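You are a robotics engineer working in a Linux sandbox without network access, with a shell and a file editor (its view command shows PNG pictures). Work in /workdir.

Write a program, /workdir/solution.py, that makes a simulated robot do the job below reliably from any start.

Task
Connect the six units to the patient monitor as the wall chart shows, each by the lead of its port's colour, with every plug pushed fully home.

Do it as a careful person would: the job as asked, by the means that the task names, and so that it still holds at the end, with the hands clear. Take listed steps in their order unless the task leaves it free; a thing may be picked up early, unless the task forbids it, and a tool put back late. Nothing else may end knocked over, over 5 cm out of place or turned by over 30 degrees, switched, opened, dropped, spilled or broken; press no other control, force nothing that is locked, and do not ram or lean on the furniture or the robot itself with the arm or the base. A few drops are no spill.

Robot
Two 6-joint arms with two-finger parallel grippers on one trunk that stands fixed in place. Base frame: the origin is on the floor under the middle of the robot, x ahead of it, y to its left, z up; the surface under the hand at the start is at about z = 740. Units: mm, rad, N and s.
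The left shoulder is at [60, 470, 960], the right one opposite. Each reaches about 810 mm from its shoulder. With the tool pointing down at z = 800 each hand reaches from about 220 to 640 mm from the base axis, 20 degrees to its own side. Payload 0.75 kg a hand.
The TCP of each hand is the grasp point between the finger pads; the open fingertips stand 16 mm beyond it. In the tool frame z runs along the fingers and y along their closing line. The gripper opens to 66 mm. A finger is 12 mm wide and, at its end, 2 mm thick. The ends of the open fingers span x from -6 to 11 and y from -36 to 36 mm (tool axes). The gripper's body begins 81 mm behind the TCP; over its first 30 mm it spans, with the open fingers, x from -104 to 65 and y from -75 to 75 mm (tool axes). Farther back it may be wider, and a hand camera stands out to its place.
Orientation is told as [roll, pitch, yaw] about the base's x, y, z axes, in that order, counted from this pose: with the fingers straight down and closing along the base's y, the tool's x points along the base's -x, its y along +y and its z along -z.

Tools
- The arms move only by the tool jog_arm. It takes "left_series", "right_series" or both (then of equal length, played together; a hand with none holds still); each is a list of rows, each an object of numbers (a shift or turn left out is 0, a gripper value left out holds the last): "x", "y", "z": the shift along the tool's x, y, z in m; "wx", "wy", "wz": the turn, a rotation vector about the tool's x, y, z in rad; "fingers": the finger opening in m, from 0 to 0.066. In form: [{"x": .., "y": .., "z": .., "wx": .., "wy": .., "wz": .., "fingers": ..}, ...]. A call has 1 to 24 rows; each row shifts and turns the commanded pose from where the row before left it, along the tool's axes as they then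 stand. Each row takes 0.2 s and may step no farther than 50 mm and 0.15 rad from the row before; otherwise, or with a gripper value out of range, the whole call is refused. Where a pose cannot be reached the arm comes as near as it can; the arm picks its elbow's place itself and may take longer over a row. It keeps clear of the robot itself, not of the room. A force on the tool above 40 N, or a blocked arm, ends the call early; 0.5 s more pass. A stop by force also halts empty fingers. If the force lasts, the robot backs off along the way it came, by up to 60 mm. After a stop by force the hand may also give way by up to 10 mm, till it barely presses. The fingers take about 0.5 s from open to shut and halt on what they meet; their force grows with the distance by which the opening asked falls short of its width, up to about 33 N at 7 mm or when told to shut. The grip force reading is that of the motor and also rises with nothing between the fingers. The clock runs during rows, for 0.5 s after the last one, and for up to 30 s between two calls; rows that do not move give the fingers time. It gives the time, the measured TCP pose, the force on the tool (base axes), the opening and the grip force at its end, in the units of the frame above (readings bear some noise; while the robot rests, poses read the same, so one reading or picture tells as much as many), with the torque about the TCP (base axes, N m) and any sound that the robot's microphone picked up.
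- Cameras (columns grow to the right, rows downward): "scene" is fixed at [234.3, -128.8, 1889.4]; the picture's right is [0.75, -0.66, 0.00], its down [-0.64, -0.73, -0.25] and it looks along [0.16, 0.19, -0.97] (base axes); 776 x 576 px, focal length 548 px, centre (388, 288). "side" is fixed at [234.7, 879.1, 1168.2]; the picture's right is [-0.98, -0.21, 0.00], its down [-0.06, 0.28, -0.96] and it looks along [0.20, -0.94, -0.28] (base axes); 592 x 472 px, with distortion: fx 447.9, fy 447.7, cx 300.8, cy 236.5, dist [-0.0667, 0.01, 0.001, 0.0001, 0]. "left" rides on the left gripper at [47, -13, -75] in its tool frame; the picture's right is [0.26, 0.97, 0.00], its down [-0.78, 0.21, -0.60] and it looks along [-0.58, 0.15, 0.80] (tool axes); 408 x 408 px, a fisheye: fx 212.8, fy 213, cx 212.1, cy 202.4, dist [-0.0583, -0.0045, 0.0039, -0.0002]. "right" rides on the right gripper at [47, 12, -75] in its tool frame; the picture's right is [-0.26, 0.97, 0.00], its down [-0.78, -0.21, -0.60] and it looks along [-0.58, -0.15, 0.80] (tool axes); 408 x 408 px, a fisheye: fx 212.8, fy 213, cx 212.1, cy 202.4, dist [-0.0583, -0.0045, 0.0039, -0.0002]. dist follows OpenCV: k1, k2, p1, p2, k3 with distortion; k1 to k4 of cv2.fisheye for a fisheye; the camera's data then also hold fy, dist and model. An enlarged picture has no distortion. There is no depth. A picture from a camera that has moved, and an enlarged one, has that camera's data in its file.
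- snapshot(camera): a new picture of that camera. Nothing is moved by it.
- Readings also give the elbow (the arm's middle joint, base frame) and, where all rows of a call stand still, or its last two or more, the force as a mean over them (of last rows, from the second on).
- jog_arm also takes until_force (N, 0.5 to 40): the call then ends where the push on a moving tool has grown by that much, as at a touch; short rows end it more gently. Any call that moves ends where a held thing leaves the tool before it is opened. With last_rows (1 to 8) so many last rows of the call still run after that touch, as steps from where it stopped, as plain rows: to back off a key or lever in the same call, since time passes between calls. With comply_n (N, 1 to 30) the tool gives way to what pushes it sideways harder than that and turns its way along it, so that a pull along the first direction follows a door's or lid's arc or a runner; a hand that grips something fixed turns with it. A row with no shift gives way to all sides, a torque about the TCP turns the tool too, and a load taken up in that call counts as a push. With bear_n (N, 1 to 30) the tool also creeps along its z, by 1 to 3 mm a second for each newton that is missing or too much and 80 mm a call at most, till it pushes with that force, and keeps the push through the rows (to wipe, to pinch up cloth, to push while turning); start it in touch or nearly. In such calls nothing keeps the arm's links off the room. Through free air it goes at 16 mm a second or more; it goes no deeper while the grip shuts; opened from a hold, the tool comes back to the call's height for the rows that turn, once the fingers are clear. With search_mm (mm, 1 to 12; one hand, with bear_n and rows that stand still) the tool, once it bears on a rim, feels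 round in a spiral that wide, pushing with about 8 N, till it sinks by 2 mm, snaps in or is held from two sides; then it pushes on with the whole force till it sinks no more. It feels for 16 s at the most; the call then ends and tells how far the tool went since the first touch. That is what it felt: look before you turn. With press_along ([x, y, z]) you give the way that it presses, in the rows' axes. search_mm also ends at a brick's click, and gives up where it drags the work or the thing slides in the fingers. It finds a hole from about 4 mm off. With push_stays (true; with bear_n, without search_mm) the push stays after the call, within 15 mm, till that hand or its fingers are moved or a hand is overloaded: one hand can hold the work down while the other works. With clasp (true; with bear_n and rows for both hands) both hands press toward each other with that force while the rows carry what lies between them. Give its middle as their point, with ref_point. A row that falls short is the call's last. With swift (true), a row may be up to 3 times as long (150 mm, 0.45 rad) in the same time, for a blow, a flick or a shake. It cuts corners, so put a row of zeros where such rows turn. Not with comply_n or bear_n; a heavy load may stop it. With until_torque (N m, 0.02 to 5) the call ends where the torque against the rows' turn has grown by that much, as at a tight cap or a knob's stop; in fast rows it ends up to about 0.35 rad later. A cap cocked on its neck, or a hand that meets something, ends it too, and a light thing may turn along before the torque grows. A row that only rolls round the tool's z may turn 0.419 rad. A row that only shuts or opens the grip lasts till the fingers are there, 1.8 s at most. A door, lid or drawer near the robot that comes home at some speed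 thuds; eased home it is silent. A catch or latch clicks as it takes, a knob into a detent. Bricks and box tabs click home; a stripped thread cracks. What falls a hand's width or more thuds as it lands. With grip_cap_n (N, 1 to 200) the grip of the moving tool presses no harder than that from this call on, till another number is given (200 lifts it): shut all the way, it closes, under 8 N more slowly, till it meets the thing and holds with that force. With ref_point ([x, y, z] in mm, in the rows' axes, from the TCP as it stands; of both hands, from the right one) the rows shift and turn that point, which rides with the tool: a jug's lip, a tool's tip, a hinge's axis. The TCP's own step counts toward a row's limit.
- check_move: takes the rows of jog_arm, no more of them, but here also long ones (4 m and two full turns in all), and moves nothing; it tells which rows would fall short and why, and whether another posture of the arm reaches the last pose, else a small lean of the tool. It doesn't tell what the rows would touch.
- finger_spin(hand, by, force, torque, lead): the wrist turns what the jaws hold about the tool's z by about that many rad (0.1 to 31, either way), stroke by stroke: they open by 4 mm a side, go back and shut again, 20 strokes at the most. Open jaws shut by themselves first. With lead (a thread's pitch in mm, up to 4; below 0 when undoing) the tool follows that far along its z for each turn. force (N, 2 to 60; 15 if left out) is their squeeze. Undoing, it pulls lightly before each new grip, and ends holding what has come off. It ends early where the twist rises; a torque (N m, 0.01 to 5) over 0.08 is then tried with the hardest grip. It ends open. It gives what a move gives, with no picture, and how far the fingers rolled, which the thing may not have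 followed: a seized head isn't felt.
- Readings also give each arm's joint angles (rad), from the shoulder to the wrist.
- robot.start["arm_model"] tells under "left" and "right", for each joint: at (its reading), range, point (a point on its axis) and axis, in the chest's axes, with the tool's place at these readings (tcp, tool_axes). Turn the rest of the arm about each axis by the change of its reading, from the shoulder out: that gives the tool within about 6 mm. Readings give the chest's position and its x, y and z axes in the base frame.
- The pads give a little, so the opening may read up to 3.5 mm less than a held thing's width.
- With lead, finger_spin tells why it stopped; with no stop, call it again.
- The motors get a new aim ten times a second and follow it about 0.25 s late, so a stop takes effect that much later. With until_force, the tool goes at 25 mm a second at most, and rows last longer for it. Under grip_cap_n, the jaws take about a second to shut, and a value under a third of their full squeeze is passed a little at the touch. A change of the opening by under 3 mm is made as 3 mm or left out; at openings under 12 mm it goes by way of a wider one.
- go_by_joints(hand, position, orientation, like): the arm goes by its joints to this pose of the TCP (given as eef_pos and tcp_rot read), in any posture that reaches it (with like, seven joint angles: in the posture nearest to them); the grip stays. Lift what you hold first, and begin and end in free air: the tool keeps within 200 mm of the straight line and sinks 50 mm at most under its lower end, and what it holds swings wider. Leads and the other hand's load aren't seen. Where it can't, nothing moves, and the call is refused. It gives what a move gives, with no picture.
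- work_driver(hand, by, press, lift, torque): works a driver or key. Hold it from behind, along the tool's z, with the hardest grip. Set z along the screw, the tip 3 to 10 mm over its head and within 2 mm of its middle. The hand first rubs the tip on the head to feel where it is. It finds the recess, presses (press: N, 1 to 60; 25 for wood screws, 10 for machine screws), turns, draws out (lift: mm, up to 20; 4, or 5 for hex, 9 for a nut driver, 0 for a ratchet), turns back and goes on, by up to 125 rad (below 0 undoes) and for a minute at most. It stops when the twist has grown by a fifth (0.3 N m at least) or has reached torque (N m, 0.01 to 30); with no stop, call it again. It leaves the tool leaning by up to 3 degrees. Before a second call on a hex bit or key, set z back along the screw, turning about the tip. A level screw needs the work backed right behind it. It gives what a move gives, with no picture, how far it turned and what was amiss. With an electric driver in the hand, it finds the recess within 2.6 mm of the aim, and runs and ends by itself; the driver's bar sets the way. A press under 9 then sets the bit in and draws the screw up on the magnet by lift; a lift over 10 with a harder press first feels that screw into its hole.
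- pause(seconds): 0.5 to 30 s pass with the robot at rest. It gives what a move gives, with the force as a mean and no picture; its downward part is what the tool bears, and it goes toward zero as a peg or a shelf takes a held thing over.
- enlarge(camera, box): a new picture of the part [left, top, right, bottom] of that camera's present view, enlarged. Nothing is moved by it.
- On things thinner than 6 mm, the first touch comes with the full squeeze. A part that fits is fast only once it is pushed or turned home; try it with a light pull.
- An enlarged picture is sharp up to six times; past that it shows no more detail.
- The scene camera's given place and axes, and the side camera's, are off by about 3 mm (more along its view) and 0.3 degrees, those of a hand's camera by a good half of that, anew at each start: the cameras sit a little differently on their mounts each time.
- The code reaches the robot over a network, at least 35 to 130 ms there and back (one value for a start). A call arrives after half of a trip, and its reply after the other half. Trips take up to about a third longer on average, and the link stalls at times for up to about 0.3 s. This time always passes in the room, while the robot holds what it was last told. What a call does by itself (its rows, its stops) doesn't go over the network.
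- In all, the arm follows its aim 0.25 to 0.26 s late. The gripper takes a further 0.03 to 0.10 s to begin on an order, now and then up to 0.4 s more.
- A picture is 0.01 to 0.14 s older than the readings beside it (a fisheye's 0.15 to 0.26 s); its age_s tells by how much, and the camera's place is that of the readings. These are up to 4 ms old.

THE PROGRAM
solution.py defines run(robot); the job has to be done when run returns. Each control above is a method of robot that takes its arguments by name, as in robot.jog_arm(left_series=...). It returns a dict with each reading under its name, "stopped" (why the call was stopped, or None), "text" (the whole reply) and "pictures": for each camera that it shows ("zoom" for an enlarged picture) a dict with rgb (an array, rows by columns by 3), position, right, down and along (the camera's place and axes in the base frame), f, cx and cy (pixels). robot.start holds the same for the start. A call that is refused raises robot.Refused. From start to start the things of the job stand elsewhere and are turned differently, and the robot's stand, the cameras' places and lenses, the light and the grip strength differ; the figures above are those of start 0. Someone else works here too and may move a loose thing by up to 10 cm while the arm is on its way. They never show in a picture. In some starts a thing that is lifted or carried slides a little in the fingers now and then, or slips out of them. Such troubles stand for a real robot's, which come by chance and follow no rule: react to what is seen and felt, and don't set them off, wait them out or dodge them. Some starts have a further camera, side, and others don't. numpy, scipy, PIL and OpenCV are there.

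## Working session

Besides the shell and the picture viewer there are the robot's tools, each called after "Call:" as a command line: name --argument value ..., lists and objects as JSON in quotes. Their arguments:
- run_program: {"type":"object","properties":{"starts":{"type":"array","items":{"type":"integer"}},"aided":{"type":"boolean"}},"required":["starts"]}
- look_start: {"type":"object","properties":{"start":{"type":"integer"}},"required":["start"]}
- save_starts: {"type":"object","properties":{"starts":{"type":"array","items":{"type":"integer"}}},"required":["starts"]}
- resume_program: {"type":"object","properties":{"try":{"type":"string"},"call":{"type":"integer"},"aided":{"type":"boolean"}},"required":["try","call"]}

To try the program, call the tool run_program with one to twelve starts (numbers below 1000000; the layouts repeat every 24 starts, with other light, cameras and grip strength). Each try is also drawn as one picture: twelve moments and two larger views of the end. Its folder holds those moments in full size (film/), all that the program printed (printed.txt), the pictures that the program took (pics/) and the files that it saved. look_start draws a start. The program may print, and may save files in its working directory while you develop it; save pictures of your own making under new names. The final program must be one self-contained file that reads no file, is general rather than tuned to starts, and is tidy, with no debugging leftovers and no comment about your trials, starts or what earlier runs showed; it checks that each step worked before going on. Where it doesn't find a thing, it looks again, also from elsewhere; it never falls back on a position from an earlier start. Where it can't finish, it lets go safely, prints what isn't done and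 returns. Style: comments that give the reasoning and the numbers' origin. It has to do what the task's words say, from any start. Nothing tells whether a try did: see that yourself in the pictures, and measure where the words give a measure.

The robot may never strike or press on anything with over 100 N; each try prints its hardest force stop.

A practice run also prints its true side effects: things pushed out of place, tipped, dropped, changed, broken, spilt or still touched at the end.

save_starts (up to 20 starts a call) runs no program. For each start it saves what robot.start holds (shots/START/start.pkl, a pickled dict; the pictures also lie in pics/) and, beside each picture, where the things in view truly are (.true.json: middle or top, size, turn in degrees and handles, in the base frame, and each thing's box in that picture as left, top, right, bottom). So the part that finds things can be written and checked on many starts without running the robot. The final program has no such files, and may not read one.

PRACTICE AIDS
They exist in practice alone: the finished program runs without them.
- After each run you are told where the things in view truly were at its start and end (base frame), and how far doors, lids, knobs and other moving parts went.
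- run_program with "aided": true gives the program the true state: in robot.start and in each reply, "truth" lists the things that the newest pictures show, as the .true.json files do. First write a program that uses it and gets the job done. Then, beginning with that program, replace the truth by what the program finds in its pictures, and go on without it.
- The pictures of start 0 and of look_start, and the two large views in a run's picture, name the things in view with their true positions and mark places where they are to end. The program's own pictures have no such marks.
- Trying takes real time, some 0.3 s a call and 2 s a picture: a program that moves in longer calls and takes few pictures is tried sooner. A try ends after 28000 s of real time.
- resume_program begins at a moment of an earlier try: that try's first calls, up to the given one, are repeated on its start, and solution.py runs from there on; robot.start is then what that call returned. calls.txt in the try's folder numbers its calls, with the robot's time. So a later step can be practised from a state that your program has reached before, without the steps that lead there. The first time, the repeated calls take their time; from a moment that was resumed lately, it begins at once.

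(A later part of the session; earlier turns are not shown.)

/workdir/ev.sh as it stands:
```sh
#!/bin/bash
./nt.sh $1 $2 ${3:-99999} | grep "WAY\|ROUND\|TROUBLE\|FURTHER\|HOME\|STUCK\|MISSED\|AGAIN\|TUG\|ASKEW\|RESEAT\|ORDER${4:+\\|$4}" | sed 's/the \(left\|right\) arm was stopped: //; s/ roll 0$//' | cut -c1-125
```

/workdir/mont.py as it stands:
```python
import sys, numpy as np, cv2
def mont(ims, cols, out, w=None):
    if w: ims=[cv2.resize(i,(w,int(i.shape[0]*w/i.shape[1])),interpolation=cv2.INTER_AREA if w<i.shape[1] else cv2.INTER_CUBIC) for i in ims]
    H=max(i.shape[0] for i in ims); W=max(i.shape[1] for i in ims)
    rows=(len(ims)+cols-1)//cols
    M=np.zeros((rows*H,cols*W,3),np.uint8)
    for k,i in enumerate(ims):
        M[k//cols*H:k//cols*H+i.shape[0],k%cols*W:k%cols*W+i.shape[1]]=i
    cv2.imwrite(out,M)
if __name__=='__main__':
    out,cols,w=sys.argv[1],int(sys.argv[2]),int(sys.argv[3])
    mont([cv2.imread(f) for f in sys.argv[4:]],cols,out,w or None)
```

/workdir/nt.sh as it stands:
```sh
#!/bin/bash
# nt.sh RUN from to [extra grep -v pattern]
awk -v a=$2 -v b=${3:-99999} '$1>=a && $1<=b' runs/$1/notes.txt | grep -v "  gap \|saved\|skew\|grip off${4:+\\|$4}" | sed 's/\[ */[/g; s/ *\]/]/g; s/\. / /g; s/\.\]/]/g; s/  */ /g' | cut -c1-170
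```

Call:
run_program --starts '[120,122,123,126,129,133,134,137,139,141,142,143]'

```text
start 120: the program ran to its end; ended at 1065 s after 715 calls; force stops 2, the hardest at 40 N; side effects: none; picture: runs/043_start120/film.png
truly, at the start (base frame, mm): red lead middle [367.0, 211.0, 743.0]; red plug middle [372.0, 341.0, 747.0], turned -7.0 degrees; red plug middle [417.0, 335.0, 747.0], turned -7.0 degrees; blue lead middle [457.0, 209.0, 744.0]; blue plug middle [462.0, 340.0, 747.0], turned -21.0 degrees; blue plug middle [505.0, 323.0, 747.0], turned -21.0 degrees; yellow lead middle [385.0, 20.0, 743.0]; yellow plug middle [348.0, 116.0, 747.0], turned 8.0 degrees; yellow plug middle [394.0, 123.0, 747.0], turned 8.0 degrees; orange lead middle [486.0, 119.0, 743.0]; orange plug middle [439.0, 27.0, 747.0], turned 166.0 degrees; orange plug middle [483.0, 16.0, 747.0], turned 166.0 degrees; green lead middle [263.0, -135.0, 743.0]; green plug middle [282.0, -263.0, 747.0], turned -161.0 degrees; green plug middle [326.0, -248.0, 747.0], turned -161.0 degrees; black lead middle [415.0, -226.0, 743.0]
truly, at the end (base frame, mm): red lead middle [452.0, 265.0, 755.0]; red plug middle [589.0, 406.0, 780.0], turned -100.0 degrees; red plug middle [536.0, 93.0, 780.0], turned -100.0 degrees; blue lead middle [458.0, 200.0, 763.0]; blue plug middle [574.0, 321.0, 781.0], turned -99.0 degrees; blue plug middle [530.0, 57.0, 780.0], turned -100.0 degrees; yellow lead middle [465.0, 180.0, 762.0]; yellow plug middle [568.0, 220.0, 780.0], turned -100.0 degrees; yellow plug middle [552.0, 126.0, 780.0], turned -100.0 degrees; orange lead middle [418.0, -86.0, 762.0]; orange plug middle [504.0, -153.0, 780.0], turned -100.0 degrees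; orange plug middle [522.0, -51.0, 780.0], turned -100.0 degrees; green lead middle [399.0, -94.0, 762.0]; green plug middle [480.0, -244.0, 781.0], turned -100.0 degrees; green plug middle [525.0, 21.0, 780.0], turned -98.0 degrees; black lead middle [380.0, -155.0, 759.0]
home 12 set()
calls 715 real 2156 s, in calls 1965 s

start 122: the program ran to its end; ended at 1851 s after 1158 calls; force stops 9, the hardest at 52 N; side effects: none; picture: runs/043_start122/film.png
truly, at the start (base frame, mm): red lead middle [306.0, 110.0, 743.0]; red plug middle [221.0, 225.0, 747.0], turned 27.0 degrees; red plug middle [262.0, 246.0, 747.0], turned 27.0 degrees; blue lead middle [335.0, 248.0, 743.0]; blue plug middle [304.0, 372.0, 747.0], turned 4.0 degrees; blue plug middle [350.0, 375.0, 747.0], turned 4.0 degrees; yellow lead middle [370.0, -204.0, 746.0]; yellow plug middle [279.0, -154.0, 747.0], turned 47.0 degrees; yellow plug middle [326.0, -105.0, 747.0], turned 37.0 degrees; orange lead middle [427.0, 49.0, 743.0]; orange plug middle [383.0, -45.0, 747.0], turned 168.0 degrees; orange plug middle [428.0, -54.0, 747.0], turned 168.0 degrees; green lead middle [407.0, -306.0, 744.0]; green plug middle [343.0, -418.0, 747.0], turned 163.0 degrees; green plug middle [390.0, -437.0, 747.0], turned 165.0 degrees; black lead middle [389.0, -240.0, 745.0]
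truly, at the end (base frame, mm): red lead middle [383.0, 56.0, 764.0]; red plug middle [451.0, 287.0, 781.0], turned -27.0 degrees; red plug middle [414.0, -64.0, 752.0], turned -23.0 degrees; blue lead middle [376.0, 56.0, 758.0]; blue plug middle [450.0, 241.0, 779.0], turned -78.0 degrees; blue plug middle [444.0, -94.0, 779.0], turned -56.0 degrees; yellow lead middle [400.0, -18.0, 769.0]; yellow plug middle [477.0, 108.0, 780.0], turned -52.0 degrees; yellow plug middle [411.0, -29.0, 780.0], turned -54.0 degrees; orange lead middle [434.0, -247.0, 764.0]; orange plug middle [536.0, -246.0, 780.0], turned -74.0 degrees; orange plug middle [515.0, -177.0, 780.0], turned -55.0 degrees; green lead middle [395.0, -173.0, 743.0]; green plug middle [333.0, -285.0, 747.0], turned 171.0 degrees; green plug middle [385.0, -305.0, 747.0], turned 159.0 degrees; black lead middle [439.0, -219.0, 767.0]
340 the yellow plug sits askew in the fingers
732 something lies under the fingers
781 the black plug is no longer where it was
796 the black lead cannot be taken by its cable
982 the right arm was stopped: stopped in row 10 (right hand): the force on the tool passed its limit at 40 N (the readings are from after the stop); the commanded pose is now the measured one
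1005 the left arm was stopped: stopped in row 11 (left hand): the force on the tool passed its limit at 52 N (the readings are from after the stop); the commanded pose is now the measured one
1020 the fingers shut on 21 mm, not on the black plug alone
1063 the left arm was stopped: stopped in row 13 (left hand): the force on the tool passed its limit at 40 N (the readings are from after the stop); the commanded pose is now the measured one
1078 the fingers shut on 21 mm, not on the black plug alone
1100 the right arm was stopped: stopped in row 4 (right hand): the force on the tool passed its limit at 43 N (the readings are from after the stop); the commanded pose is now the measured one
1111 the left arm was stopped: stopped in row 17 (left hand): the force on the tool passed its limit at 49 N (the readings are from after the stop); the commanded pose is now the measured one
1126 the fingers shut on 21 mm, not on the black plug alone
1146 the right arm was stopped: stopped in row 16 (right hand): the force on the tool passed its limit at 41 N (the readings are from after the stop); the commanded pose is now the measured one
1157 the left arm was stopped: stopped in row 13 (left hand): the force on the tool passed its limit at 44 N (the readings are from after the stop); the commanded pose is now the measured one
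home 9 set()
calls 1158 real 4089 s, in calls 3634 s

start 123: the program ran to its end; ended at 1094 s after 760 calls; force stops 1, the hardest at 40 N; side effects: none; picture: runs/043_start123/film.png
truly, at the start (base frame, mm): red lead middle [441.0, 317.0, 743.0]; red plug middle [392.0, 451.0, 747.0], turned 11.0 degrees; red plug middle [437.0, 460.0, 747.0], turned 11.0 degrees; blue lead middle [474.0, 179.0, 751.0]; blue plug middle [409.0, 266.0, 747.0], turned 25.0 degrees; blue plug middle [451.0, 285.0, 747.0], turned 25.0 degrees; yellow lead middle [246.0, -64.0, 743.0]; yellow plug middle [277.0, 34.0, 747.0], turned -30.0 degrees; yellow plug middle [317.0, 11.0, 747.0], turned -30.0 degrees; orange lead middle [406.0, 131.0, 743.0]; orange plug middle [398.0, 28.0, 747.0], turned -171.0 degrees; orange plug middle [443.0, 35.0, 747.0], turned -171.0 degrees; green lead middle [254.0, -237.0, 743.0]; green plug middle [212.0, -360.0, 747.0], turned 171.0 degrees; green plug middle [258.0, -367.0, 747.0], turned 171.0 degrees; black lead middle [409.0, -137.0, 743.0]
truly, at the end (base frame, mm): red lead middle [411.0, 228.0, 759.0]; red plug middle [545.0, 375.0, 780.0], turned -90.0 degrees; red plug middle [504.0, 63.0, 780.0], turned -98.0 degrees; blue lead middle [448.0, 171.0, 770.0]; blue plug middle [535.0, 283.0, 780.0], turned -97.0 degrees; blue plug middle [499.0, 27.0, 780.0], turned -98.0 degrees; yellow lead middle [430.0, 153.0, 761.0]; yellow plug middle [532.0, 186.0, 780.0], turned -98.0 degrees; yellow plug middle [520.0, 97.0, 780.0], turned -98.0 degrees; orange lead middle [395.0, -117.0, 760.0]; orange plug middle [479.0, -195.0, 780.0], turned -98.0 degrees; orange plug middle [495.0, -81.0, 780.0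], turned -98.0 degrees; green lead middle [374.0, -132.0, 761.0]; green plug middle [458.0, -282.0, 780.0], turned -98.0 degrees; green plug middle [496.0, -10.0, 780.0], turned -96.0 degrees; black lead middle [371.0, -201.0, 764.0]
home 12 set()
calls 760 real 2221 s, in calls 2048 s

start 126: the program ran to its end; ended at 1454 s after 917 calls; force stops 0; side effects: none; picture: runs/043_start126/film.png
truly, at the start (base frame, mm): red lead middle [316.0, 455.0, 743.0]; red plug middle [360.0, 591.0, 747.0], turned -27.0 degrees; red plug middle [401.0, 569.0, 747.0], turned -27.0 degrees; blue lead middle [407.0, 322.0, 744.0]; blue plug middle [356.0, 439.0, 747.0], turned 14.0 degrees; blue plug middle [401.0, 449.0, 747.0], turned 14.0 degrees; yellow lead middle [310.0, -17.0, 745.0]; yellow plug middle [233.0, 62.0, 747.0], turned 33.0 degrees; yellow plug middle [310.0, 89.0, 747.0], turned 15.0 degrees; orange lead middle [407.0, 240.0, 744.0]; orange plug middle [401.0, 136.0, 747.0], turned -172.0 degrees; orange plug middle [447.0, 146.0, 747.0], turned -170.0 degrees; green lead middle [429.0, -294.0, 795.0]; green plug middle [357.0, -374.0, 747.0], turned 155.0 degrees; green plug middle [398.0, -394.0, 747.0], turned 155.0 degrees; black lead middle [306.0, -100.0, 743.0]
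truly, at the end (base frame, mm): red lead middle [375.0, 309.0, 760.0]; red plug middle [498.0, 455.0, 780.0], turned -93.0 degrees; red plug middle [484.0, 153.0, 780.0], turned -93.0 degrees; blue lead middle [379.0, 243.0, 759.0]; blue plug middle [494.0, 365.0, 780.0], turned -92.0 degrees; blue plug middle [482.0, 117.0, 780.0], turned -94.0 degrees; yellow lead middle [401.0, 238.0, 764.0]; yellow plug middle [500.0, 278.0, 780.0], turned -93.0 degrees; yellow plug middle [496.0, 188.0, 780.0], turned -93.0 degrees; orange lead middle [392.0, -19.0, 760.0]; orange plug middle [483.0, -80.0, 780.0], turned -93.0 degrees; orange plug middle [487.0, 9.0, 780.0], turned -93.0 degrees; green lead middle [393.0, -37.0, 778.0]; green plug middle [482.0, 81.0, 780.0], turned 88.0 degrees; green plug middle [469.0, -186.0, 780.0], turned -93.0 degrees; black lead middle [360.0, -108.0, 757.0]
570 the green plug lies out of reach
588 the green plug lies out of reach
632 the green plug lies out of reach
home 12 set()
calls 917 real 3110 s, in calls 2775 s

start 129: the program ran to its end; ended at 1648 s after 1003 calls; force stops 1, the hardest at 40 N; side effects: none; picture: runs/043_start129/film.png
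truly, at the start (base frame, mm): red lead middle [293.0, 111.0, 743.0]; red plug middle [212.0, 201.0, 747.0], turned 16.0 degrees; red plug middle [256.0, 213.0, 747.0], turned 16.0 degrees; blue lead middle [347.0, 138.0, 773.0]; blue plug middle [312.0, 239.0, 747.0], turned 0.0 degrees; blue plug middle [358.0, 238.0, 747.0], turned 0.0 degrees; yellow lead middle [320.0, -78.0, 743.0]; yellow plug middle [274.0, 14.0, 747.0], turned 14.0 degrees; yellow plug middle [319.0, 25.0, 747.0], turned 14.0 degrees; orange lead middle [398.0, 74.0, 744.0]; orange plug middle [421.0, -27.0, 747.0], turned -154.0 degrees; orange plug middle [462.0, -7.0, 747.0], turned -154.0 degrees; green lead middle [371.0, -320.0, 743.0]; green plug middle [366.0, -450.0, 747.0], turned -172.0 degrees; green plug middle [412.0, -443.0, 747.0], turned -172.0 degrees; black lead middle [463.0, -177.0, 743.0]
truly, at the end (base frame, mm): red lead middle [383.0, 153.0, 759.0]; red plug middle [435.0, 350.0, 780.0], turned -79.0 degrees; red plug middle [497.0, 17.0, 780.0], turned -80.0 degrees; blue lead middle [403.0, 95.0, 781.0]; blue plug middle [454.0, 247.0, 780.0], turned -79.0 degrees; blue plug middle [503.0, -18.0, 780.0], turned -80.0 degrees; yellow lead middle [397.0, 87.0, 760.0]; yellow plug middle [482.0, 154.0, 780.0], turned -79.0 degrees; yellow plug middle [501.0, 54.0, 780.0], turned -80.0 degrees; orange lead middle [445.0, -167.0, 762.0]; orange plug middle [548.0, -208.0, 780.0], turned -83.0 degrees; orange plug middle [534.0, -123.0, 780.0], turned -79.0 degrees; green lead middle [431.0, -201.0, 762.0]; green plug middle [559.0, -310.0, 781.0], turned -80.0 degrees; green plug middle [512.0, -54.0, 780.0], turned -79.0 degrees; black lead middle [432.0,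 -253.0, 758.0]
323 the left arm cannot follow a line
446 the blue plug lies out of reach
460 the blue plug lies out of reach
732 no loose red plug was found
748 the left arm was stopped: out of reach
home 12 set()
calls 1003 real 3480 s, in calls 3113 s

start 133: the program ran to its end; ended at 3411 s after 1831 calls; force stops 2, the hardest at 40 N; side effects: none; picture: runs/043_start133/film.png
truly, at the start (base frame, mm): red lead middle [262.0, 114.0, 743.0]; red plug middle [262.0, 257.0, 747.0], turned -10.0 degrees; red plug middle [308.0, 249.0, 747.0], turned -10.0 degrees; blue lead middle [333.0, 200.0, 743.0]; blue plug middle [343.0, 330.0, 747.0], turned -25.0 degrees; blue plug middle [385.0, 311.0, 747.0], turned -25.0 degrees; yellow lead middle [298.0, -142.0, 743.0]; yellow plug middle [288.0, -40.0, 747.0], turned -7.0 degrees; yellow plug middle [334.0, -45.0, 747.0], turned -7.0 degrees; orange lead middle [454.0, 38.0, 743.0]; orange plug middle [420.0, -60.0, 747.0], turned 174.0 degrees; orange plug middle [466.0, -64.0, 747.0], turned 174.0 degrees; green lead middle [555.0, -368.0, 795.0]; green plug middle [485.0, -443.0, 747.0], turned 154.0 degrees; green plug middle [526.0, -463.0, 747.0], turned 154.0 degrees; black lead middle [412.0, -229.0, 743.0]
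truly, at the end (base frame, mm): red lead middle [362.0, 239.0, 760.0]; red plug middle [447.0, 418.0, 780.0], turned -78.0 degrees; red plug middle [497.0, 99.0, 780.0], turned -82.0 degrees; blue lead middle [380.0, 171.0, 758.0]; blue plug middle [464.0, 315.0, 780.0], turned -81.0 degrees; blue plug middle [502.0, 64.0, 780.0], turned -83.0 degrees; yellow lead middle [398.0, 169.0, 764.0]; yellow plug middle [486.0, 231.0, 780.0], turned -82.0 degrees; yellow plug middle [502.0, 136.0, 780.0], turned -82.0 degrees; orange lead middle [443.0, -27.0, 768.0]; orange plug middle [514.0, -107.0, 780.0], turned -114.0 degrees; orange plug middle [529.0, -42.0, 780.0], turned -82.0 degrees; green lead middle [443.0, -5.0, 752.0]; green plug middle [509.0, 28.0, 780.0], turned -79.0 degrees; green plug middle [354.0, -110.0, 751.0], turned -80.0 degrees; black lead middle [444.0, -152.0, 759.0]
565 the right arm was stopped: stopped in row 5 (right hand): the arm was blocked; the commanded pose is now the measured one
570 the right arm was stopped: stopped in row 8 (right hand): the force on the tool passed its limit at 40 N (the readings are from after the stop); the commanded pose is now the measured one
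716 no loose green plug was found
751 no loose green plug was found
830 the left arm was stopped: out of reach
Not done: the green lead is not home in the green unit.
home 11 set()
calls 1831 real 6195 s, in calls 5514 s

start 134: the program ran to its end; ended at 1596 s after 1054 calls; force stops 2, the hardest at 40 N; side effects: none; picture: runs/043_start134/film.png
truly, at the start (base frame, mm): red lead middle [248.0, 255.0, 743.0]; red plug middle [248.0, 398.0, 747.0], turned -9.0 degrees; red plug middle [294.0, 390.0, 747.0], turned -9.0 degrees; blue lead middle [449.0, 233.0, 743.0]; blue plug middle [384.0, 343.0, 747.0], turned 20.0 degrees; blue plug middle [427.0, 359.0, 747.0], turned 20.0 degrees; yellow lead middle [333.0, -136.0, 744.0]; yellow plug middle [318.0, -28.0, 747.0], turned -5.0 degrees; yellow plug middle [384.0, -47.0, 747.0], turned -12.0 degrees; orange lead middle [430.0, -3.0, 743.0]; orange plug middle [438.0, -106.0, 747.0], turned -162.0 degrees; orange plug middle [482.0, -92.0, 747.0], turned -162.0 degrees; green lead middle [351.0, -186.0, 745.0]; green plug middle [362.0, -308.0, 747.0], turned -153.0 degrees; green plug middle [403.0, -310.0, 747.0], turned -171.0 degrees; black lead middle [444.0, -237.0, 745.0]
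truly, at the end (base frame, mm): red lead middle [382.0, 192.0, 760.0]; red plug middle [459.0, 387.0, 780.0], turned -67.0 degrees; red plug middle [511.0, 50.0, 780.0], turned -73.0 degrees; blue lead middle [400.0, 127.0, 759.0]; blue plug middle [482.0, 282.0, 780.0], turned -70.0 degrees; blue plug middle [521.0, 18.0, 780.0], turned -77.0 degrees; yellow lead middle [456.0, 38.0, 766.0]; yellow plug middle [496.0, 143.0, 780.0], turned -39.0 degrees; yellow plug middle [509.0, 87.0, 780.0], turned -71.0 degrees; orange lead middle [480.0, -134.0, 763.0]; orange plug middle [583.0, -149.0, 780.0], turned -44.0 degrees; orange plug middle [567.0, -83.0, 780.0], turned -71.0 degrees; green lead middle [460.0, -160.0, 761.0]; green plug middle [599.0, -266.0, 780.0], turned -80.0 degrees; green plug middle [536.0, -17.0, 780.0], turned -71.0 degrees; black lead middle [470.0, -218.0, 756.0]
645 the right arm was stopped: stopped in row 3 (right hand): the held thing left the tool; the commanded pose is now the measured one
770 the cameras find no place to look from
896 the right arm cannot follow a line
home 12 set()
calls 1054 real 3570 s, in calls 3232 s

start 137: the program ran to its end; ended at 1777 s after 1130 calls; force stops 1, the hardest at 40 N; side effects: none; picture: runs/043_start137/film.png
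truly, at the start (base frame, mm): red lead middle [413.0, 241.0, 743.0]; red plug middle [456.0, 377.0, 747.0], turned -27.0 degrees; red plug middle [497.0, 356.0, 747.0], turned -27.0 degrees; blue lead middle [465.0, 26.0, 746.0]; blue plug middle [473.0, 150.0, 747.0], turned -10.0 degrees; blue plug middle [519.0, 142.0, 747.0], turned -10.0 degrees; yellow lead middle [329.0, -243.0, 743.0]; yellow plug middle [274.0, -155.0, 747.0], turned 19.0 degrees; yellow plug middle [318.0, -140.0, 747.0], turned 19.0 degrees; orange lead middle [460.0, 19.0, 743.0]; orange plug middle [413.0, -73.0, 747.0], turned 166.0 degrees; orange plug middle [457.0, -84.0, 747.0], turned 166.0 degrees; green lead middle [438.0, -518.0, 790.0]; green plug middle [353.0, -581.0, 747.0], turned 144.0 degrees; green plug middle [390.0, -608.0, 747.0], turned 144.0 degrees; black lead middle [392.0, -303.0, 743.0]
truly, at the end (base frame, mm): red lead middle [428.0, 111.0, 761.0]; red plug middle [554.0, 267.0, 781.0], turned -95.0 degrees; red plug middle [517.0, -67.0, 780.0], turned -98.0 degrees; blue lead middle [424.0, 42.0, 758.0]; blue plug middle [542.0, 162.0, 780.0], turned -96.0 degrees; blue plug middle [513.0, -103.0, 780.0], turned -97.0 degrees; yellow lead middle [459.0, 13.0, 783.0]; yellow plug middle [542.0, 62.0, 780.0], turned -96.0 degrees; yellow plug middle [532.0, -33.0, 780.0], turned -97.0 degrees; orange lead middle [410.0, -250.0, 765.0]; orange plug middle [501.0, -312.0, 780.0], turned -96.0 degrees; orange plug middle [512.0, -212.0, 780.0], turned -96.0 degrees; green lead middle [403.0, -259.0, 770.0]; green plug middle [511.0, -140.0, 780.0], turned -96.0 degrees; green plug middle [482.0, -403.0, 780.0], turned -96.0 degrees; black lead middle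 [380.0, -323.0, 756.0]
508 the fingers shut on 0 mm, not on the blue plug alone
559 the fingers shut on 19 mm, not on the blue plug alone
1085 a move of the right arm was refused: it found no way there; nothing moved
home 12 set()
calls 1129 real 3561 s, in calls 3188 s

start 139: the program ran to its end; ended at 1590 s after 1046 calls; force stops 1, the hardest at 40 N; side effects: none; picture: runs/043_start139/film.png
truly, at the start (base frame, mm): red lead middle [396.0, 439.0, 743.0]; red plug middle [367.0, 579.0, 747.0], turned 2.0 degrees; red plug middle [413.0, 581.0, 747.0], turned 2.0 degrees; blue lead middle [409.0, 279.0, 744.0]; blue plug middle [391.0, 405.0, 747.0], turned -2.0 degrees; blue plug middle [437.0, 404.0, 747.0], turned -2.0 degrees; yellow lead middle [330.0, 43.0, 743.0]; yellow plug middle [304.0, 143.0, 747.0], turned 2.0 degrees; yellow plug middle [350.0, 145.0, 747.0], turned 2.0 degrees; orange lead middle [468.0, 239.0, 743.0]; orange plug middle [427.0, 144.0, 747.0], turned 170.0 degrees; orange plug middle [473.0, 136.0, 747.0], turned 170.0 degrees; green lead middle [294.0, -182.0, 743.0]; green plug middle [313.0, -310.0, 747.0], turned -161.0 degrees; green plug middle [357.0, -296.0, 747.0], turned -161.0 degrees; black lead middle [414.0, -52.0, 743.0]
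truly, at the end (base frame, mm): red lead middle [400.0, 334.0, 759.0]; red plug middle [503.0, 500.0, 779.0], turned -89.0 degrees; red plug middle [518.0, 180.0, 780.0], turned -88.0 degrees; blue lead middle [411.0, 274.0, 760.0]; blue plug middle [507.0, 413.0, 780.0], turned -87.0 degrees; blue plug middle [520.0, 144.0, 780.0], turned -88.0 degrees; yellow lead middle [427.0, 264.0, 763.0]; yellow plug middle [519.0, 321.0, 780.0], turned -81.0 degrees; yellow plug middle [527.0, 216.0, 780.0], turned -87.0 degrees; orange lead middle [441.0, -15.0, 761.0]; orange plug middle [540.0, -57.0, 780.0], turned -88.0 degrees; orange plug middle [535.0, 36.0, 780.0], turned -87.0 degrees; green lead middle [423.0, -27.0, 761.0]; green plug middle [535.0, -152.0, 780.0], turned -86.0 degrees; green plug middle [524.0, 108.0, 780.0], turned -87.0 degrees; black lead middle [427.0, -82.0, 758.0]
376 the yellow plug sits askew in the fingers
406 something lies under the fingers
460 something lies under the fingers
519 something lies under the fingers
837 the fingers shut on 0 mm, not on the blue plug alone
home 12 set()
calls 1046 real 3264 s, in calls 2999 s

start 141: the program ran to its end; ended at 1008 s after 750 calls; force stops 2, the hardest at 40 N; side effects: none; picture: runs/043_start141/film.png
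truly, at the start (base frame, mm): red lead middle [315.0, 138.0, 743.0]; red plug middle [247.0, 263.0, 747.0], turned 5.0 degrees; red plug middle [292.0, 267.0, 747.0], turned 5.0 degrees; blue lead middle [398.0, 162.0, 743.0]; blue plug middle [374.0, 288.0, 747.0], turned 1.0 degrees; blue plug middle [420.0, 288.0, 747.0], turned 1.0 degrees; yellow lead middle [319.0, -65.0, 743.0]; yellow plug middle [302.0, 37.0, 747.0], turned -3.0 degrees; yellow plug middle [348.0, 34.0, 747.0], turned -3.0 degrees; orange lead middle [412.0, 33.0, 745.0]; orange plug middle [416.0, -70.0, 747.0], turned -165.0 degrees; orange plug middle [460.0, -58.0, 747.0], turned -165.0 degrees; green lead middle [327.0, -304.0, 743.0]; green plug middle [361.0, -429.0, 747.0], turned -154.0 degrees; green plug middle [403.0, -409.0, 747.0], turned -154.0 degrees; black lead middle [464.0, -168.0, 743.0]
truly, at the end (base frame, mm): red lead middle [392.0, 187.0, 760.0]; red plug middle [467.0, 382.0, 780.0], turned -71.0 degrees; red plug middle [523.0, 58.0, 780.0], turned -82.0 degrees; blue lead middle [405.0, 139.0, 758.0]; blue plug middle [486.0, 285.0, 780.0], turned -80.0 degrees; blue plug middle [528.0, 23.0, 780.0], turned -84.0 degrees; yellow lead middle [424.0, 108.0, 768.0]; yellow plug middle [510.0, 175.0, 780.0], turned -70.0 degrees; yellow plug middle [528.0, 95.0, 780.0], turned -81.0 degrees; orange lead middle [465.0, -128.0, 768.0]; orange plug middle [569.0, -158.0, 780.0], turned -81.0 degrees; orange plug middle [557.0, -83.0, 780.0], turned -81.0 degrees; green lead middle [453.0, -159.0, 761.0]; green plug middle [579.0, -271.0, 780.0], turned -81.0 degrees; green plug middle [537.0, -13.0, 780.0], turned -81.0 degrees; black lead middle [462.0, -225.0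, 755.0]
home 12 set()
calls 750 real 2095 s, in calls 1942 s

start 142: the program ran to its end; ended at 2377 s after 1336 calls; force stops 10, the hardest at 57 N; side effects: pm monitor tipped; pm monitor was pushed out of place; pm black lead b is still touched; pm red lead is still touched; pm orange lead is still touched; pm green lead is still touched; picture: runs/043_start142/film.png
truly, at the start (base frame, mm): red lead middle [357.0, 277.0, 744.0]; red plug middle [253.0, 376.0, 747.0], turned 37.0 degrees; red plug middle [290.0, 401.0, 747.0], turned 33.0 degrees; blue lead middle [368.0, 415.0, 743.0]; blue plug middle [319.0, 533.0, 747.0], turned 12.0 degrees; blue plug middle [364.0, 543.0, 747.0], turned 12.0 degrees; yellow lead middle [326.0, 105.0, 743.0]; yellow plug middle [317.0, 208.0, 747.0], turned -8.0 degrees; yellow plug middle [363.0, 201.0, 747.0], turned -8.0 degrees; orange lead middle [399.0, 263.0, 743.0]; orange plug middle [430.0, 166.0, 747.0], turned -149.0 degrees; orange plug middle [471.0, 188.0, 747.0], turned -148.0 degrees; green lead middle [375.0, -13.0, 743.0]; green plug middle [357.0, -142.0, 747.0], turned -178.0 degrees; green plug middle [403.0, -140.0, 747.0], turned -178.0 degrees; black lead middle [437.0, -123.0, 743.0]
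truly, at the end (base frame, mm): red lead middle [396.0, 328.0, 777.0]; red plug middle [437.0, 558.0, 780.0], turned -75.0 degrees; red plug middle [465.0, 124.0, 792.0], turned -133.0 degrees; blue lead middle [396.0, 306.0, 797.0]; blue plug middle [460.0, 461.0, 780.0], turned -76.0 degrees; blue plug middle [463.0, 207.0, 870.0], turned -82.0 degrees; yellow lead middle [398.0, 344.0, 855.0]; yellow plug middle [486.0, 382.0, 780.0], turned -83.0 degrees; yellow plug middle [458.0, 279.0, 861.0], turned -69.0 degrees; orange lead middle [433.0, 111.0, 816.0]; orange plug middle [496.0, 41.0, 780.0], turned -107.0 degrees; orange plug middle [484.0, 101.0, 865.0], turned -57.0 degrees; green lead middle [453.0, 87.0, 790.0]; green plug middle [578.0, -55.0, 780.0], turned -110.0 degrees; green plug middle [471.0, 172.0, 869.0], turned -82.0 degrees; black lead middle [467.0, -33.0, 783.0]
617 the left arm cannot follow a line
827 the red plug is no longer where it was
880 the red plug is no longer where it was
1040 the red port of the monitor was not found
1086 the red plug lies out of reach
1109 the red port of the monitor was not found
1145 the cameras find no place to look from
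1162 the left arm was stopped: stopped in row 7 (left hand): the force on the tool passed its limit at 57 N (the readings are from after the stop); the commanded pose is now the measured one
1183 the red port of the monitor was not found
1228 the red plug lies out of reach
1246 the red cable is no longer where it was
1269 the red port of the monitor was not found
1314 the left arm was stopped: stopped in row 18 (left hand): the force on the tool passed its limit at 46 N (the readings are from after the stop); the commanded pose is now the measured one
1335 the left arm was stopped: stopped in row 5 (left hand): the force on the tool passed its limit at 42 N (the readings are from after the stop); the commanded pose is now the measured one
home 11 {('orange', 'monitor')}
calls 1336 real 4863 s, in calls 4135 s

start 143: the program ran to its end; ended at 1436 s after 918 calls; force stops 2, the hardest at 46 N; side effects: none; picture: runs/043_start143/film.png
truly, at the start (base frame, mm): red lead middle [373.0, 430.0, 747.0]; red plug middle [309.0, 555.0, 747.0], turned 13.0 degrees; red plug middle [354.0, 565.0, 747.0], turned 13.0 degrees; blue lead middle [335.0, 361.0, 743.0]; blue plug middle [279.0, 476.0, 747.0], turned 16.0 degrees; blue plug middle [323.0, 489.0, 747.0], turned 16.0 degrees; yellow lead middle [325.0, 4.0, 743.0]; yellow plug middle [285.0, 99.0, 747.0], turned 10.0 degrees; yellow plug middle [330.0, 107.0, 747.0], turned 10.0 degrees; orange lead middle [335.0, 205.0, 743.0]; orange plug middle [392.0, 119.0, 747.0], turned -133.0 degrees; orange plug middle [424.0, 153.0, 747.0], turned -133.0 degrees; green lead middle [349.0, -180.0, 743.0]; green plug middle [381.0, -305.0, 747.0], turned -155.0 degrees; green plug middle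 [423.0, -286.0, 747.0], turned -155.0 degrees; black lead middle [473.0, -95.0, 743.0]
truly, at the end (base frame, mm): red lead middle [373.0, 430.0, 747.0]; red plug middle [309.0, 555.0, 747.0], turned 13.0 degrees; red plug middle [354.0, 565.0, 747.0], turned 13.0 degrees; blue lead middle [336.0, 361.0, 743.0]; blue plug middle [279.0, 476.0, 747.0], turned 16.0 degrees; blue plug middle [323.0, 489.0, 747.0], turned 16.0 degrees; yellow lead middle [371.0, 305.0, 765.0]; yellow plug middle [456.0, 365.0, 780.0], turned -85.0 degrees; yellow plug middle [478.0, 270.0, 780.0], turned -84.0 degrees; orange lead middle [427.0, 129.0, 789.0]; orange plug middle [428.0, 30.0, 780.0], turned -162.0 degrees; orange plug middle [499.0, 92.0, 780.0], turned -83.0 degrees; green lead middle [385.0, -12.0, 754.0]; green plug middle [455.0, -168.0, 748.0], turned -168.0 degrees; green plug middle [475.0, 138.0, 754.0], turned -41.0 degrees; black lead middle [427.0, 30.0, 786.0]
192 the fingers shut on 0 mm, not on the orange plug alone
218 something lies under the fingers
265 the fingers shut on 0 mm, not on the orange plug alone
553 the black plug is not seen in the fingers
694 the green plug is not seen in the fingers
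718 the black port of the black unit was not found
721 the left arm was stopped: stopped in row 12 (left hand): the force on the tool passed its limit at 46 N (the readings are from after the stop); the commanded pose is now the measured one
736 the green plug lies out of reach
804 a device that stands off the rail cannot be reached
815 the green plug lies out of reach
836 the right arm was stopped: stopped (right hand): the force on the tool passed its limit at 46 N (the readings are from after the stop); the commanded pose is now the measured one
877 a device that stands off the rail cannot be reached
888 the green plug lies out of reach
917 something lies under the fingers
home 6 set()
calls 918 real 3013 s, in calls 2719 s
```

```bash
cd /workdir; ./ev.sh 043_start122 0 1010; ./ev.sh 043_start133 0 1000
```

```text
171 ORDER ('orange', 'yellow', 'blue', 'red', 'black', 'green')
179 ROUND orange orange [385 -35 745 -1 -1 -102] right [0 0 0 6] [360 -69 -102] pivot
225 HOME orange orange [31.9 0.3 -1.1]
238 WAY orange monitor [475 -135 746 1 -0 33] right [45 0 0 1] 
271 HOME orange monitor [32 -0.5 -1.1]
282 WAY yellow yellow [285 -160 745 3 -1 137] right [45 0 0 1] 
291 ASKEW [362 4 746 0 0 97]
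306 ROUND yellow yellow [316 -29 743 0 -0 144] left [0 0 0 6] [316 -29 -56] pivot
323 ASKEW [315 -29 746 0 0 -57]
332 ASKEW [316 -31 746 0 0 -57]
340 ASKEW [314 -30 746 0 0 -59]
358 WAY yellow yellow [326 62 745 -2 0 96] left [25 0 0 1] 
385 STUCK yellow yellow [21 -0.3 -0.6]
407 AGAIN yel/yel home
417 WAY yellow monitor [296 81 751 1 -2 -112] left [45 0 0 1] 
420 WAY yellow monitor [297 83 749 5 8 -112] left [45 0 0 1] 
448 STUCK yellow monitor [21 0 -0.3]
471 AGAIN yel/mon stuck
490 AGAIN yel/mon stuck
513 AGAIN yel/mon stuck
534 AGAIN yel/mon home
544 WAY blue monitor [347 378 746 3 -3 96] left [45 0 0 1] 
564 MISSED blue monitor [2 -0.2 0.1]
583 HOME blue monitor [11 1.1 -0.4]
591 WAY blue blue [328 276 743 -4 5 83] left [45 0 0 1] 
615 HOME blue blue [10 1.5 -0.8]
626 ROUND red monitor [255 242 747 1 -1 95] left [0 0 12 6] [284 247 95] pivot
640 RESEAT
661 HOME red monitor [10 1.3 0.1]
669 ROUND red red [217 225 747 0 1 102] left [0 0 20 6] [288 267 82] pivot
701 HOME red red [10.6 -0.5 -0.4]
719 ROUND black black [408 -176 746 -3 1 -76] right [20 0 0 6] [373 -516 -96] pivot
732 TROUBLE something lies under the fingers
778 ROUND black black [278 -462 750 -52 -7 59] right [0 0 52 6] [474 -491 19] pivot
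781 TROUBLE the black plug is no longer where it was
796 TROUBLE the black lead cannot be taken by its cable
822 ROUND black black [430 -176 746 -1 -0 -97] right [20 0 0 6] [484 -502 -77] pivot
869 HOME black black [10.4 1.5 -0.9]
912 TUG black [430 20 750 15 -1 153] [498 -157 746 0 0 -90] right [0 0 28 2] [422 -190 746 0 0 -90]
970 ROUND black monitor [425 23 763 7 -5 150] right [0 0 -12 6] [380 -258 -10] pivot
982 TROUBLE stopped in row 10 (right hand): the force on the tool passed its limit at 40 N (the readings are from after the s
1005 TROUBLE stopped in row 11 (left hand): the force on the tool passed its limit at 52 N (the readings are from after the s
74 ROUND green off [478 -446 747 -2 -1 -117] right [20 0 0 6] [358 -457 -77]
165 ORDER ('orange', 'yellow', 'black', 'green', 'blue', 'red')
170 ROUND orange monitor [468 -59 746 -4 -1 -97] right [0 0 20 6] [480 -148 -57] pivot
210 HOME orange monitor [33.5 -1.4 0.4]
218 WAY orange orange [357 -127 745 16 4 -66] right [45 0 0 1] 
247 HOME orange orange [33.2 -0.1 -0.1]
256 ROUND yellow yellow [288 -51 745 -0 3 82] left [0 0 0 6] [319 43 82] pivot
293 STUCK yellow yellow [9.7 0.5 -0.2]
315 AGAIN yel/yel home
325 WAY yellow monitor [401 78 745 -4 -2 -60] left [45 0 0 1] 
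357 HOME yellow monitor [30.8 -0.2 0.7]
368 WAY black monitor [483 -356 748 -2 2 -66] right [45 0 0 1] 
393 HOME black monitor [11.5 -0.7 -0.3]
401 WAY black black [441 -373 748 -2 1 -65] right [25 0 0 1] 
426 HOME black black [11.2 -0.4 -0.4]
441 ROUND green monitor [378 -287 742 -64 5 -49] right [20 0 90 6] [394 48 31] 
474 ROUND green monitor [356 -46 742 -36 2 -52] left [20 0 6 6] [382 -12 -32] pivot
478 ROUND green monitor [359 -51 751 -40 -1 -52] left [20 0 10 6] [384 -17 -32] pivot
511 STUCK green monitor [9.2 -1 0.1]
530 AGAIN gre/mon home
554 TUG green [497 -174 743 87 2 -48] [466 -137 747 0 0 -50] right [0 0 0 2] [385 13 747 0 0 -50]
565 TROUBLE stopped in row 5 (right hand): the arm was blocked; the commanded pose is now the measured one
570 TROUBLE stopped in row 8 (right hand): the force on the tool passed its limit at 40 N (the readings are from after the st
636 ROUND green green [432 -48 741 -57 -19 -45] right [0 0 57 6] [398 -22 -45] pivot
639 ROUND green green [427 -56 752 90 10 -30] left [30 0 -102 6] [364 -34 -30] 
716 TROUBLE no loose green plug was found
751 TROUBLE no loose green plug was found
768 TUG green [328 24 747 0 0 120] [384 12 747 0 0 120] left [20 1 0 2] [438 59 747 0 0 120]
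819 ROUND green green [442 16 745 30 0 -81] right [0 0 -0 6] [353 4 -41] pivot
823 ROUND green green [441 11 744 -38 -17 -82] left [45 0 38 6] [315 55 -102] 
829 ROUND green green [442 7 750 -69 20 -57] right [20 0 90 6] [349 25 -77] 
830 TROUBLE out of reach
847 TUG green [442 7 750 -69 20 -57] [440 45 747 0 0 -70] left [20 0 0 2] [432 105 747 0 0 -70]
902 ROUND green green [375 69 744 86 5 -82] right [-25 0 -90 6] [373 -143 -102] 
960 ROUND green green [387 -111 742 87 12 -69] right [20 1 -90 6] [365 -175 -89] 
987 WAY blue monitor [388 309 746 3 -2 66] left [45 0 0 1] 
```

View /workdir/runs/043_start122/film.png

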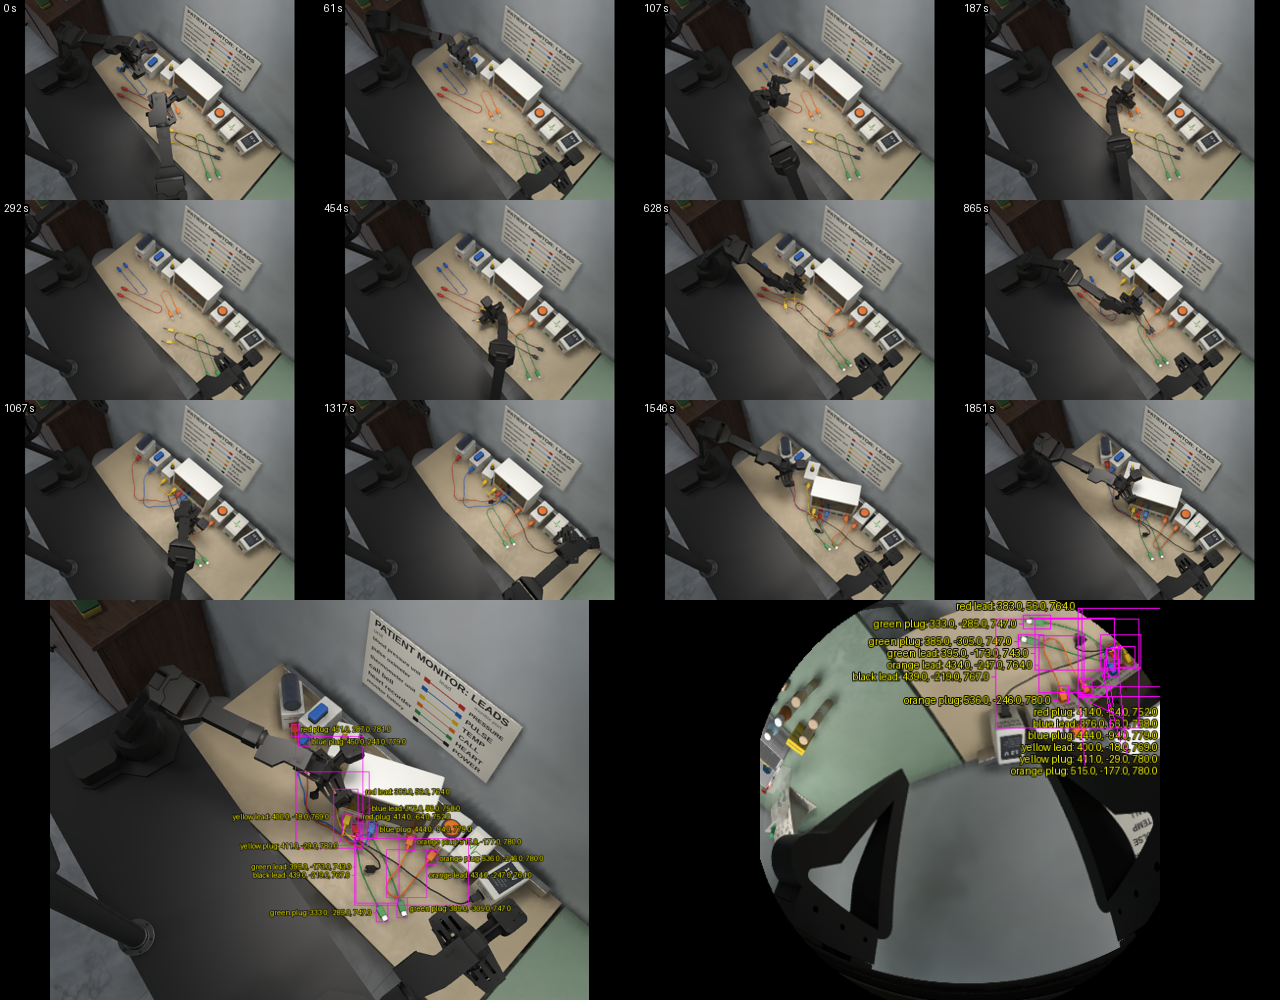

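```bash
cd /workdir && ./ev.sh 043_start142 0 1170; echo; ./ev.sh 043_start143 0 740; cat sv.py; cat lay.py
```

```text
153 ORDER ('orange', 'yellow', 'green', 'black', 'blue', 'red')
159 WAY orange orange [423 172 749 -1 2 -58] left [35 0 0 1] 
185 STUCK orange orange [20.2 -3.5 1.2] roll -15
206 AGAIN ora/ora stuck
218 AGAIN ora/ora stuck
239 AGAIN ora/ora home
250 WAY orange monitor [445 205 748 2 -0 66] left [45 0 0 1] 
279 STUCK orange monitor [21.1 -0.5 -0.3]
299 AGAIN ora/mon stuck
319 AGAIN ora/mon stuck
338 AGAIN ora/mon stuck
357 AGAIN ora/mon stuck
376 AGAIN ora/mon stuck
389 WAY yellow yellow [312 195 748 -1 -2 74] left [45 0 0 1] 
420 HOME yellow yellow [31.4 -0.3 -0.6]
428 WAY yellow monitor [385 170 746 17 24 -54] left [45 0 0 1] 
430 WAY yellow monitor [383 169 753 12 8 -59] left [45 0 0 1] 
464 STUCK yellow monitor [27.9 1 -0.3] roll -30
482 AGAIN yel/mon home
494 ROUND green monitor [401 -140 749 -1 3 -88] left [30 0 28 6] [423 -103 -68] pivot
530 HOME green monitor [15.1 0.5 0.2]
541 WAY green green [355 -138 750 1 1 -83] right [45 0 0 1] 
568 HOME green green [18.1 -5.1 -0.7]
576 ROUND black monitor [498 -232 750 -3 1 -44] right [20 0 0 6] [399 52 56] 
612 WAY black monitor [400 51 752 -5 2 50] left [45 0 0 1] 
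617 TROUBLE the left arm cannot follow a line
639 ROUND black monitor [401 51 754 -2 -4 48] left [20 0 0 6] [357 102 68] pivot
655 RESEAT
676 HOME black monitor [10.7 0.6 0.4]
685 WAY black black [408 -99 750 -0 0 -33] right [35 0 0 1] 
709 HOME black black [11.9 -0.2 -0.3]
718 ROUND blue monitor [362 542 750 3 -1 104] left [20 0 0 6] [362 542 84] pivot
752 HOME blue monitor [10.2 -0 0.2]
760 WAY blue blue [327 472 748 -2 1 91] left [45 0 0 1] 
786 HOME blue blue [19.5 1.5 -0.3]
821 ROUND red red [359 268 752 20 -18 -166] left [20 0 0 6] [369 610 -6] pivot
827 TROUBLE the red plug is no longer where it was
875 ROUND red red [347 271 739 10 -1 110] left [45 0 0 6] [328 606 90] pivot
880 TROUBLE the red plug is no longer where it was
897 TUG red [347 271 739 10 -1 110] [371 215 749 0 0 120] left [20 0 0 2] [390 137 749 0 0 120]
936 ROUND red red [359 195 747 -5 -23 113] left [0 0 -20 6] [319 618 33] pivot
939 ROUND red red [358 201 749 -0 -1 111] left [20 0 0 6] [325 594 91] pivot
979 HOME red red [18.3 0.3 -0.7]
1004 TUG red [509 97 758 55 -6 -9] [465 122 749 0 0 150] left [20 1 0 2] [329 171 749 0 0 150]
1040 TROUBLE the red port of the monitor was not found
1086 TROUBLE the red plug lies out of reach
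1109 TROUBLE the red port of the monitor was not found
1145 TROUBLE the cameras find no place to look from
1160 TUG red [397 115 749 0 0 110] [424 159 749 0 0 130] left [20 0 0 2] [382 251 749 0 0 130]
1162 TROUBLE stopped in row 7 (left hand): the force on the tool passed its limit at 57 N (the readings are from after the st

177 ORDER ('orange', 'yellow', 'black', 'green', 'blue', 'red')
183 ROUND orange orange [387 124 747 0 1 -43] right [0 0 28 6] [396 -59 -63] pivot
192 TROUBLE the fingers shut on 0 mm, not on the orange plug alone
204 WAY orange orange [402 140 746 0 0 -33] left [45 0 0 1] 
218 TROUBLE something lies under the fingers
236 TUG orange [402 140 746 0 0 -33] [355 171 748 0 0 -30] left [20 0 0 2] [292 178 748 0 0 -30]
256 ROUND orange orange [342 147 746 1 -2 -33] right [0 0 28 6] [387 -58 -73] pivot
265 TROUBLE the fingers shut on 0 mm, not on the orange plug alone
285 TUG orange [342 147 746 1 -2 -33] [304 191 748 0 0 150] left [0 1 0 2] [287 269 748 0 0 150]
306 WAY orange orange [332 235 746 -1 -1 -35] left [45 0 0 1] 
332 STUCK orange orange [21 -0.5 -1] roll -45
357 AGAIN ora/ora home
372 WAY orange monitor [398 72 750 1 -2 89] right [45 0 0 1] 
406 HOME orange monitor [32 0.6 0.9]
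415 WAY yellow yellow [287 90 745 0 0 100] left [35 0 0 1] 
446 HOME yellow yellow [31.7 -0.3 -0.7]
454 WAY yellow monitor [406 179 747 -1 -0 -43] left [45 0 0 1] 
483 HOME yellow monitor [31.2 -0.7 -0.2]
493 ROUND black monitor [501 -236 750 -7 4 -87] right [20 1 0 6] [368 -50 -67] 
530 WAY black monitor [402 -50 746 65 -1 -64] left [45 0 -90 1] 
534 ROUND black monitor [402 -56 748 0 -1 -64] left [20 0 0 6] [408 -85 -44] pivot
553 TROUBLE the black plug is not seen in the fingers
573 WAY black monitor [475 60 749 -1 -1 5] left [45 0 0 1] 
600 HOME black monitor [10.4 -0.6 -0.2]
609 WAY black black [369 -91 749 0 1 -91] right [25 0 0 1] 
634 HOME black black [11.6 -0.3 -0.8]
642 ROUND green monitor [422 -284 752 -0 -3 -66] right [45 0 0 6] [433 87 34] 
677 ROUND green monitor [446 -15 748 -1 1 26] left [30 0 -12 6] [478 115 46] pivot
694 TROUBLE the green plug is not seen in the fingers
718 TROUBLE the black port of the black unit was not found
721 TROUBLE stopped in row 12 (left hand): the force on the tool passed its limit at 46 N (the readings are from after the st
736 TROUBLE the green plug lies out of reach
"""sv.py cols width RUN:[calls] ...: surveys as plans centred on given y (call or (call,y))"""
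from rec import *
def plan_of(R,n,yc,w,half=250):
    v=R.view(n)
    if yc is None: yc=v.on_level(v.c[None],745)[0,1]
    y,x=np.meshgrid(np.arange(yc+half,yc-half,-1.),np.arange(580,170,-1.));uv=v.project(np.stack([x,y,745+0*x],-1))
    im=(255*np.clip(v.sample(uv,v.rgb)[:,:,::-1]*v.inside(uv)[...,None]/235,0,1)**.8).astype(np.uint8)
    im=cv2.resize(im,(w,w*410//(2*half)),interpolation=cv2.INTER_AREA);cv2.putText(im,'%s %d y=%d'%(R.dir[-7:],n,yc),(4,14),0,.45,(0,255,255),1);return im
ims=[]
for a in sys.argv[3:]:
    run,cs=a.split(':');R=Rec(run);have=[i+R.base for i,(n,k,r) in enumerate(R.log) if n=='snapshot' and k['camera'] in SHOULDER]
    for c in eval(cs):
        c,y=c if isinstance(c,tuple) else (c,None)
        ims.append(plan_of(R,max(h for h in have if h<=c),y,int(sys.argv[2])))
mont(ims,int(sys.argv[1]),'v/a.png')
import json,glob,numpy as np,cv2,pickle,sys
from mont import mont
ims=[]
col={'red':(0,0,255),'blue':(255,80,0),'yellow':(0,220,220),'orange':(0,130,255),'green':(0,180,0)}
for s in eval(sys.argv[1]):
    p=pickle.load(open(f'shots/{s}/start.pkl','rb'))['pictures']['scene']
    k=2.2
    y,x=np.meshgrid(np.arange(600,-600,-k),np.arange(660,150,-k));P=np.stack([x,y,745+0*x],-1)-p['position']
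    z=P@p['along'];u=P@p['right']/z*p['f']+p['cx'];v=P@p['down']/z*p['f']+p['cy']
    im=cv2.remap(np.array(p['rgb'])[:,:,::-1].copy(),u.astype('f4'),v.astype('f4'),cv2.INTER_CUBIC)
    for f in glob.glob(f'shots/{s}/pics/*.true.json'):
        for t in json.load(open(f))['things']:
            c=col.get(t['name'].split()[0]);px=lambda q:(int((600-q[1])/k),int((660-q[0])/k))
            if t['name'].endswith('plug') and c:
                h=np.radians(t['yaw']+90);q=np.array(t['centre'][:2]);d=np.array([np.cos(h),np.sin(h)])
                cv2.arrowedLine(im,px(q-25*d),px(q+30*d),c,2,cv2.LINE_AA,0,.3)
    cv2.putText(im,str(s),(4,18),0,.6,(255,255,0),2);ims.append(im)
mont(ims,3,'v/a.png')
```

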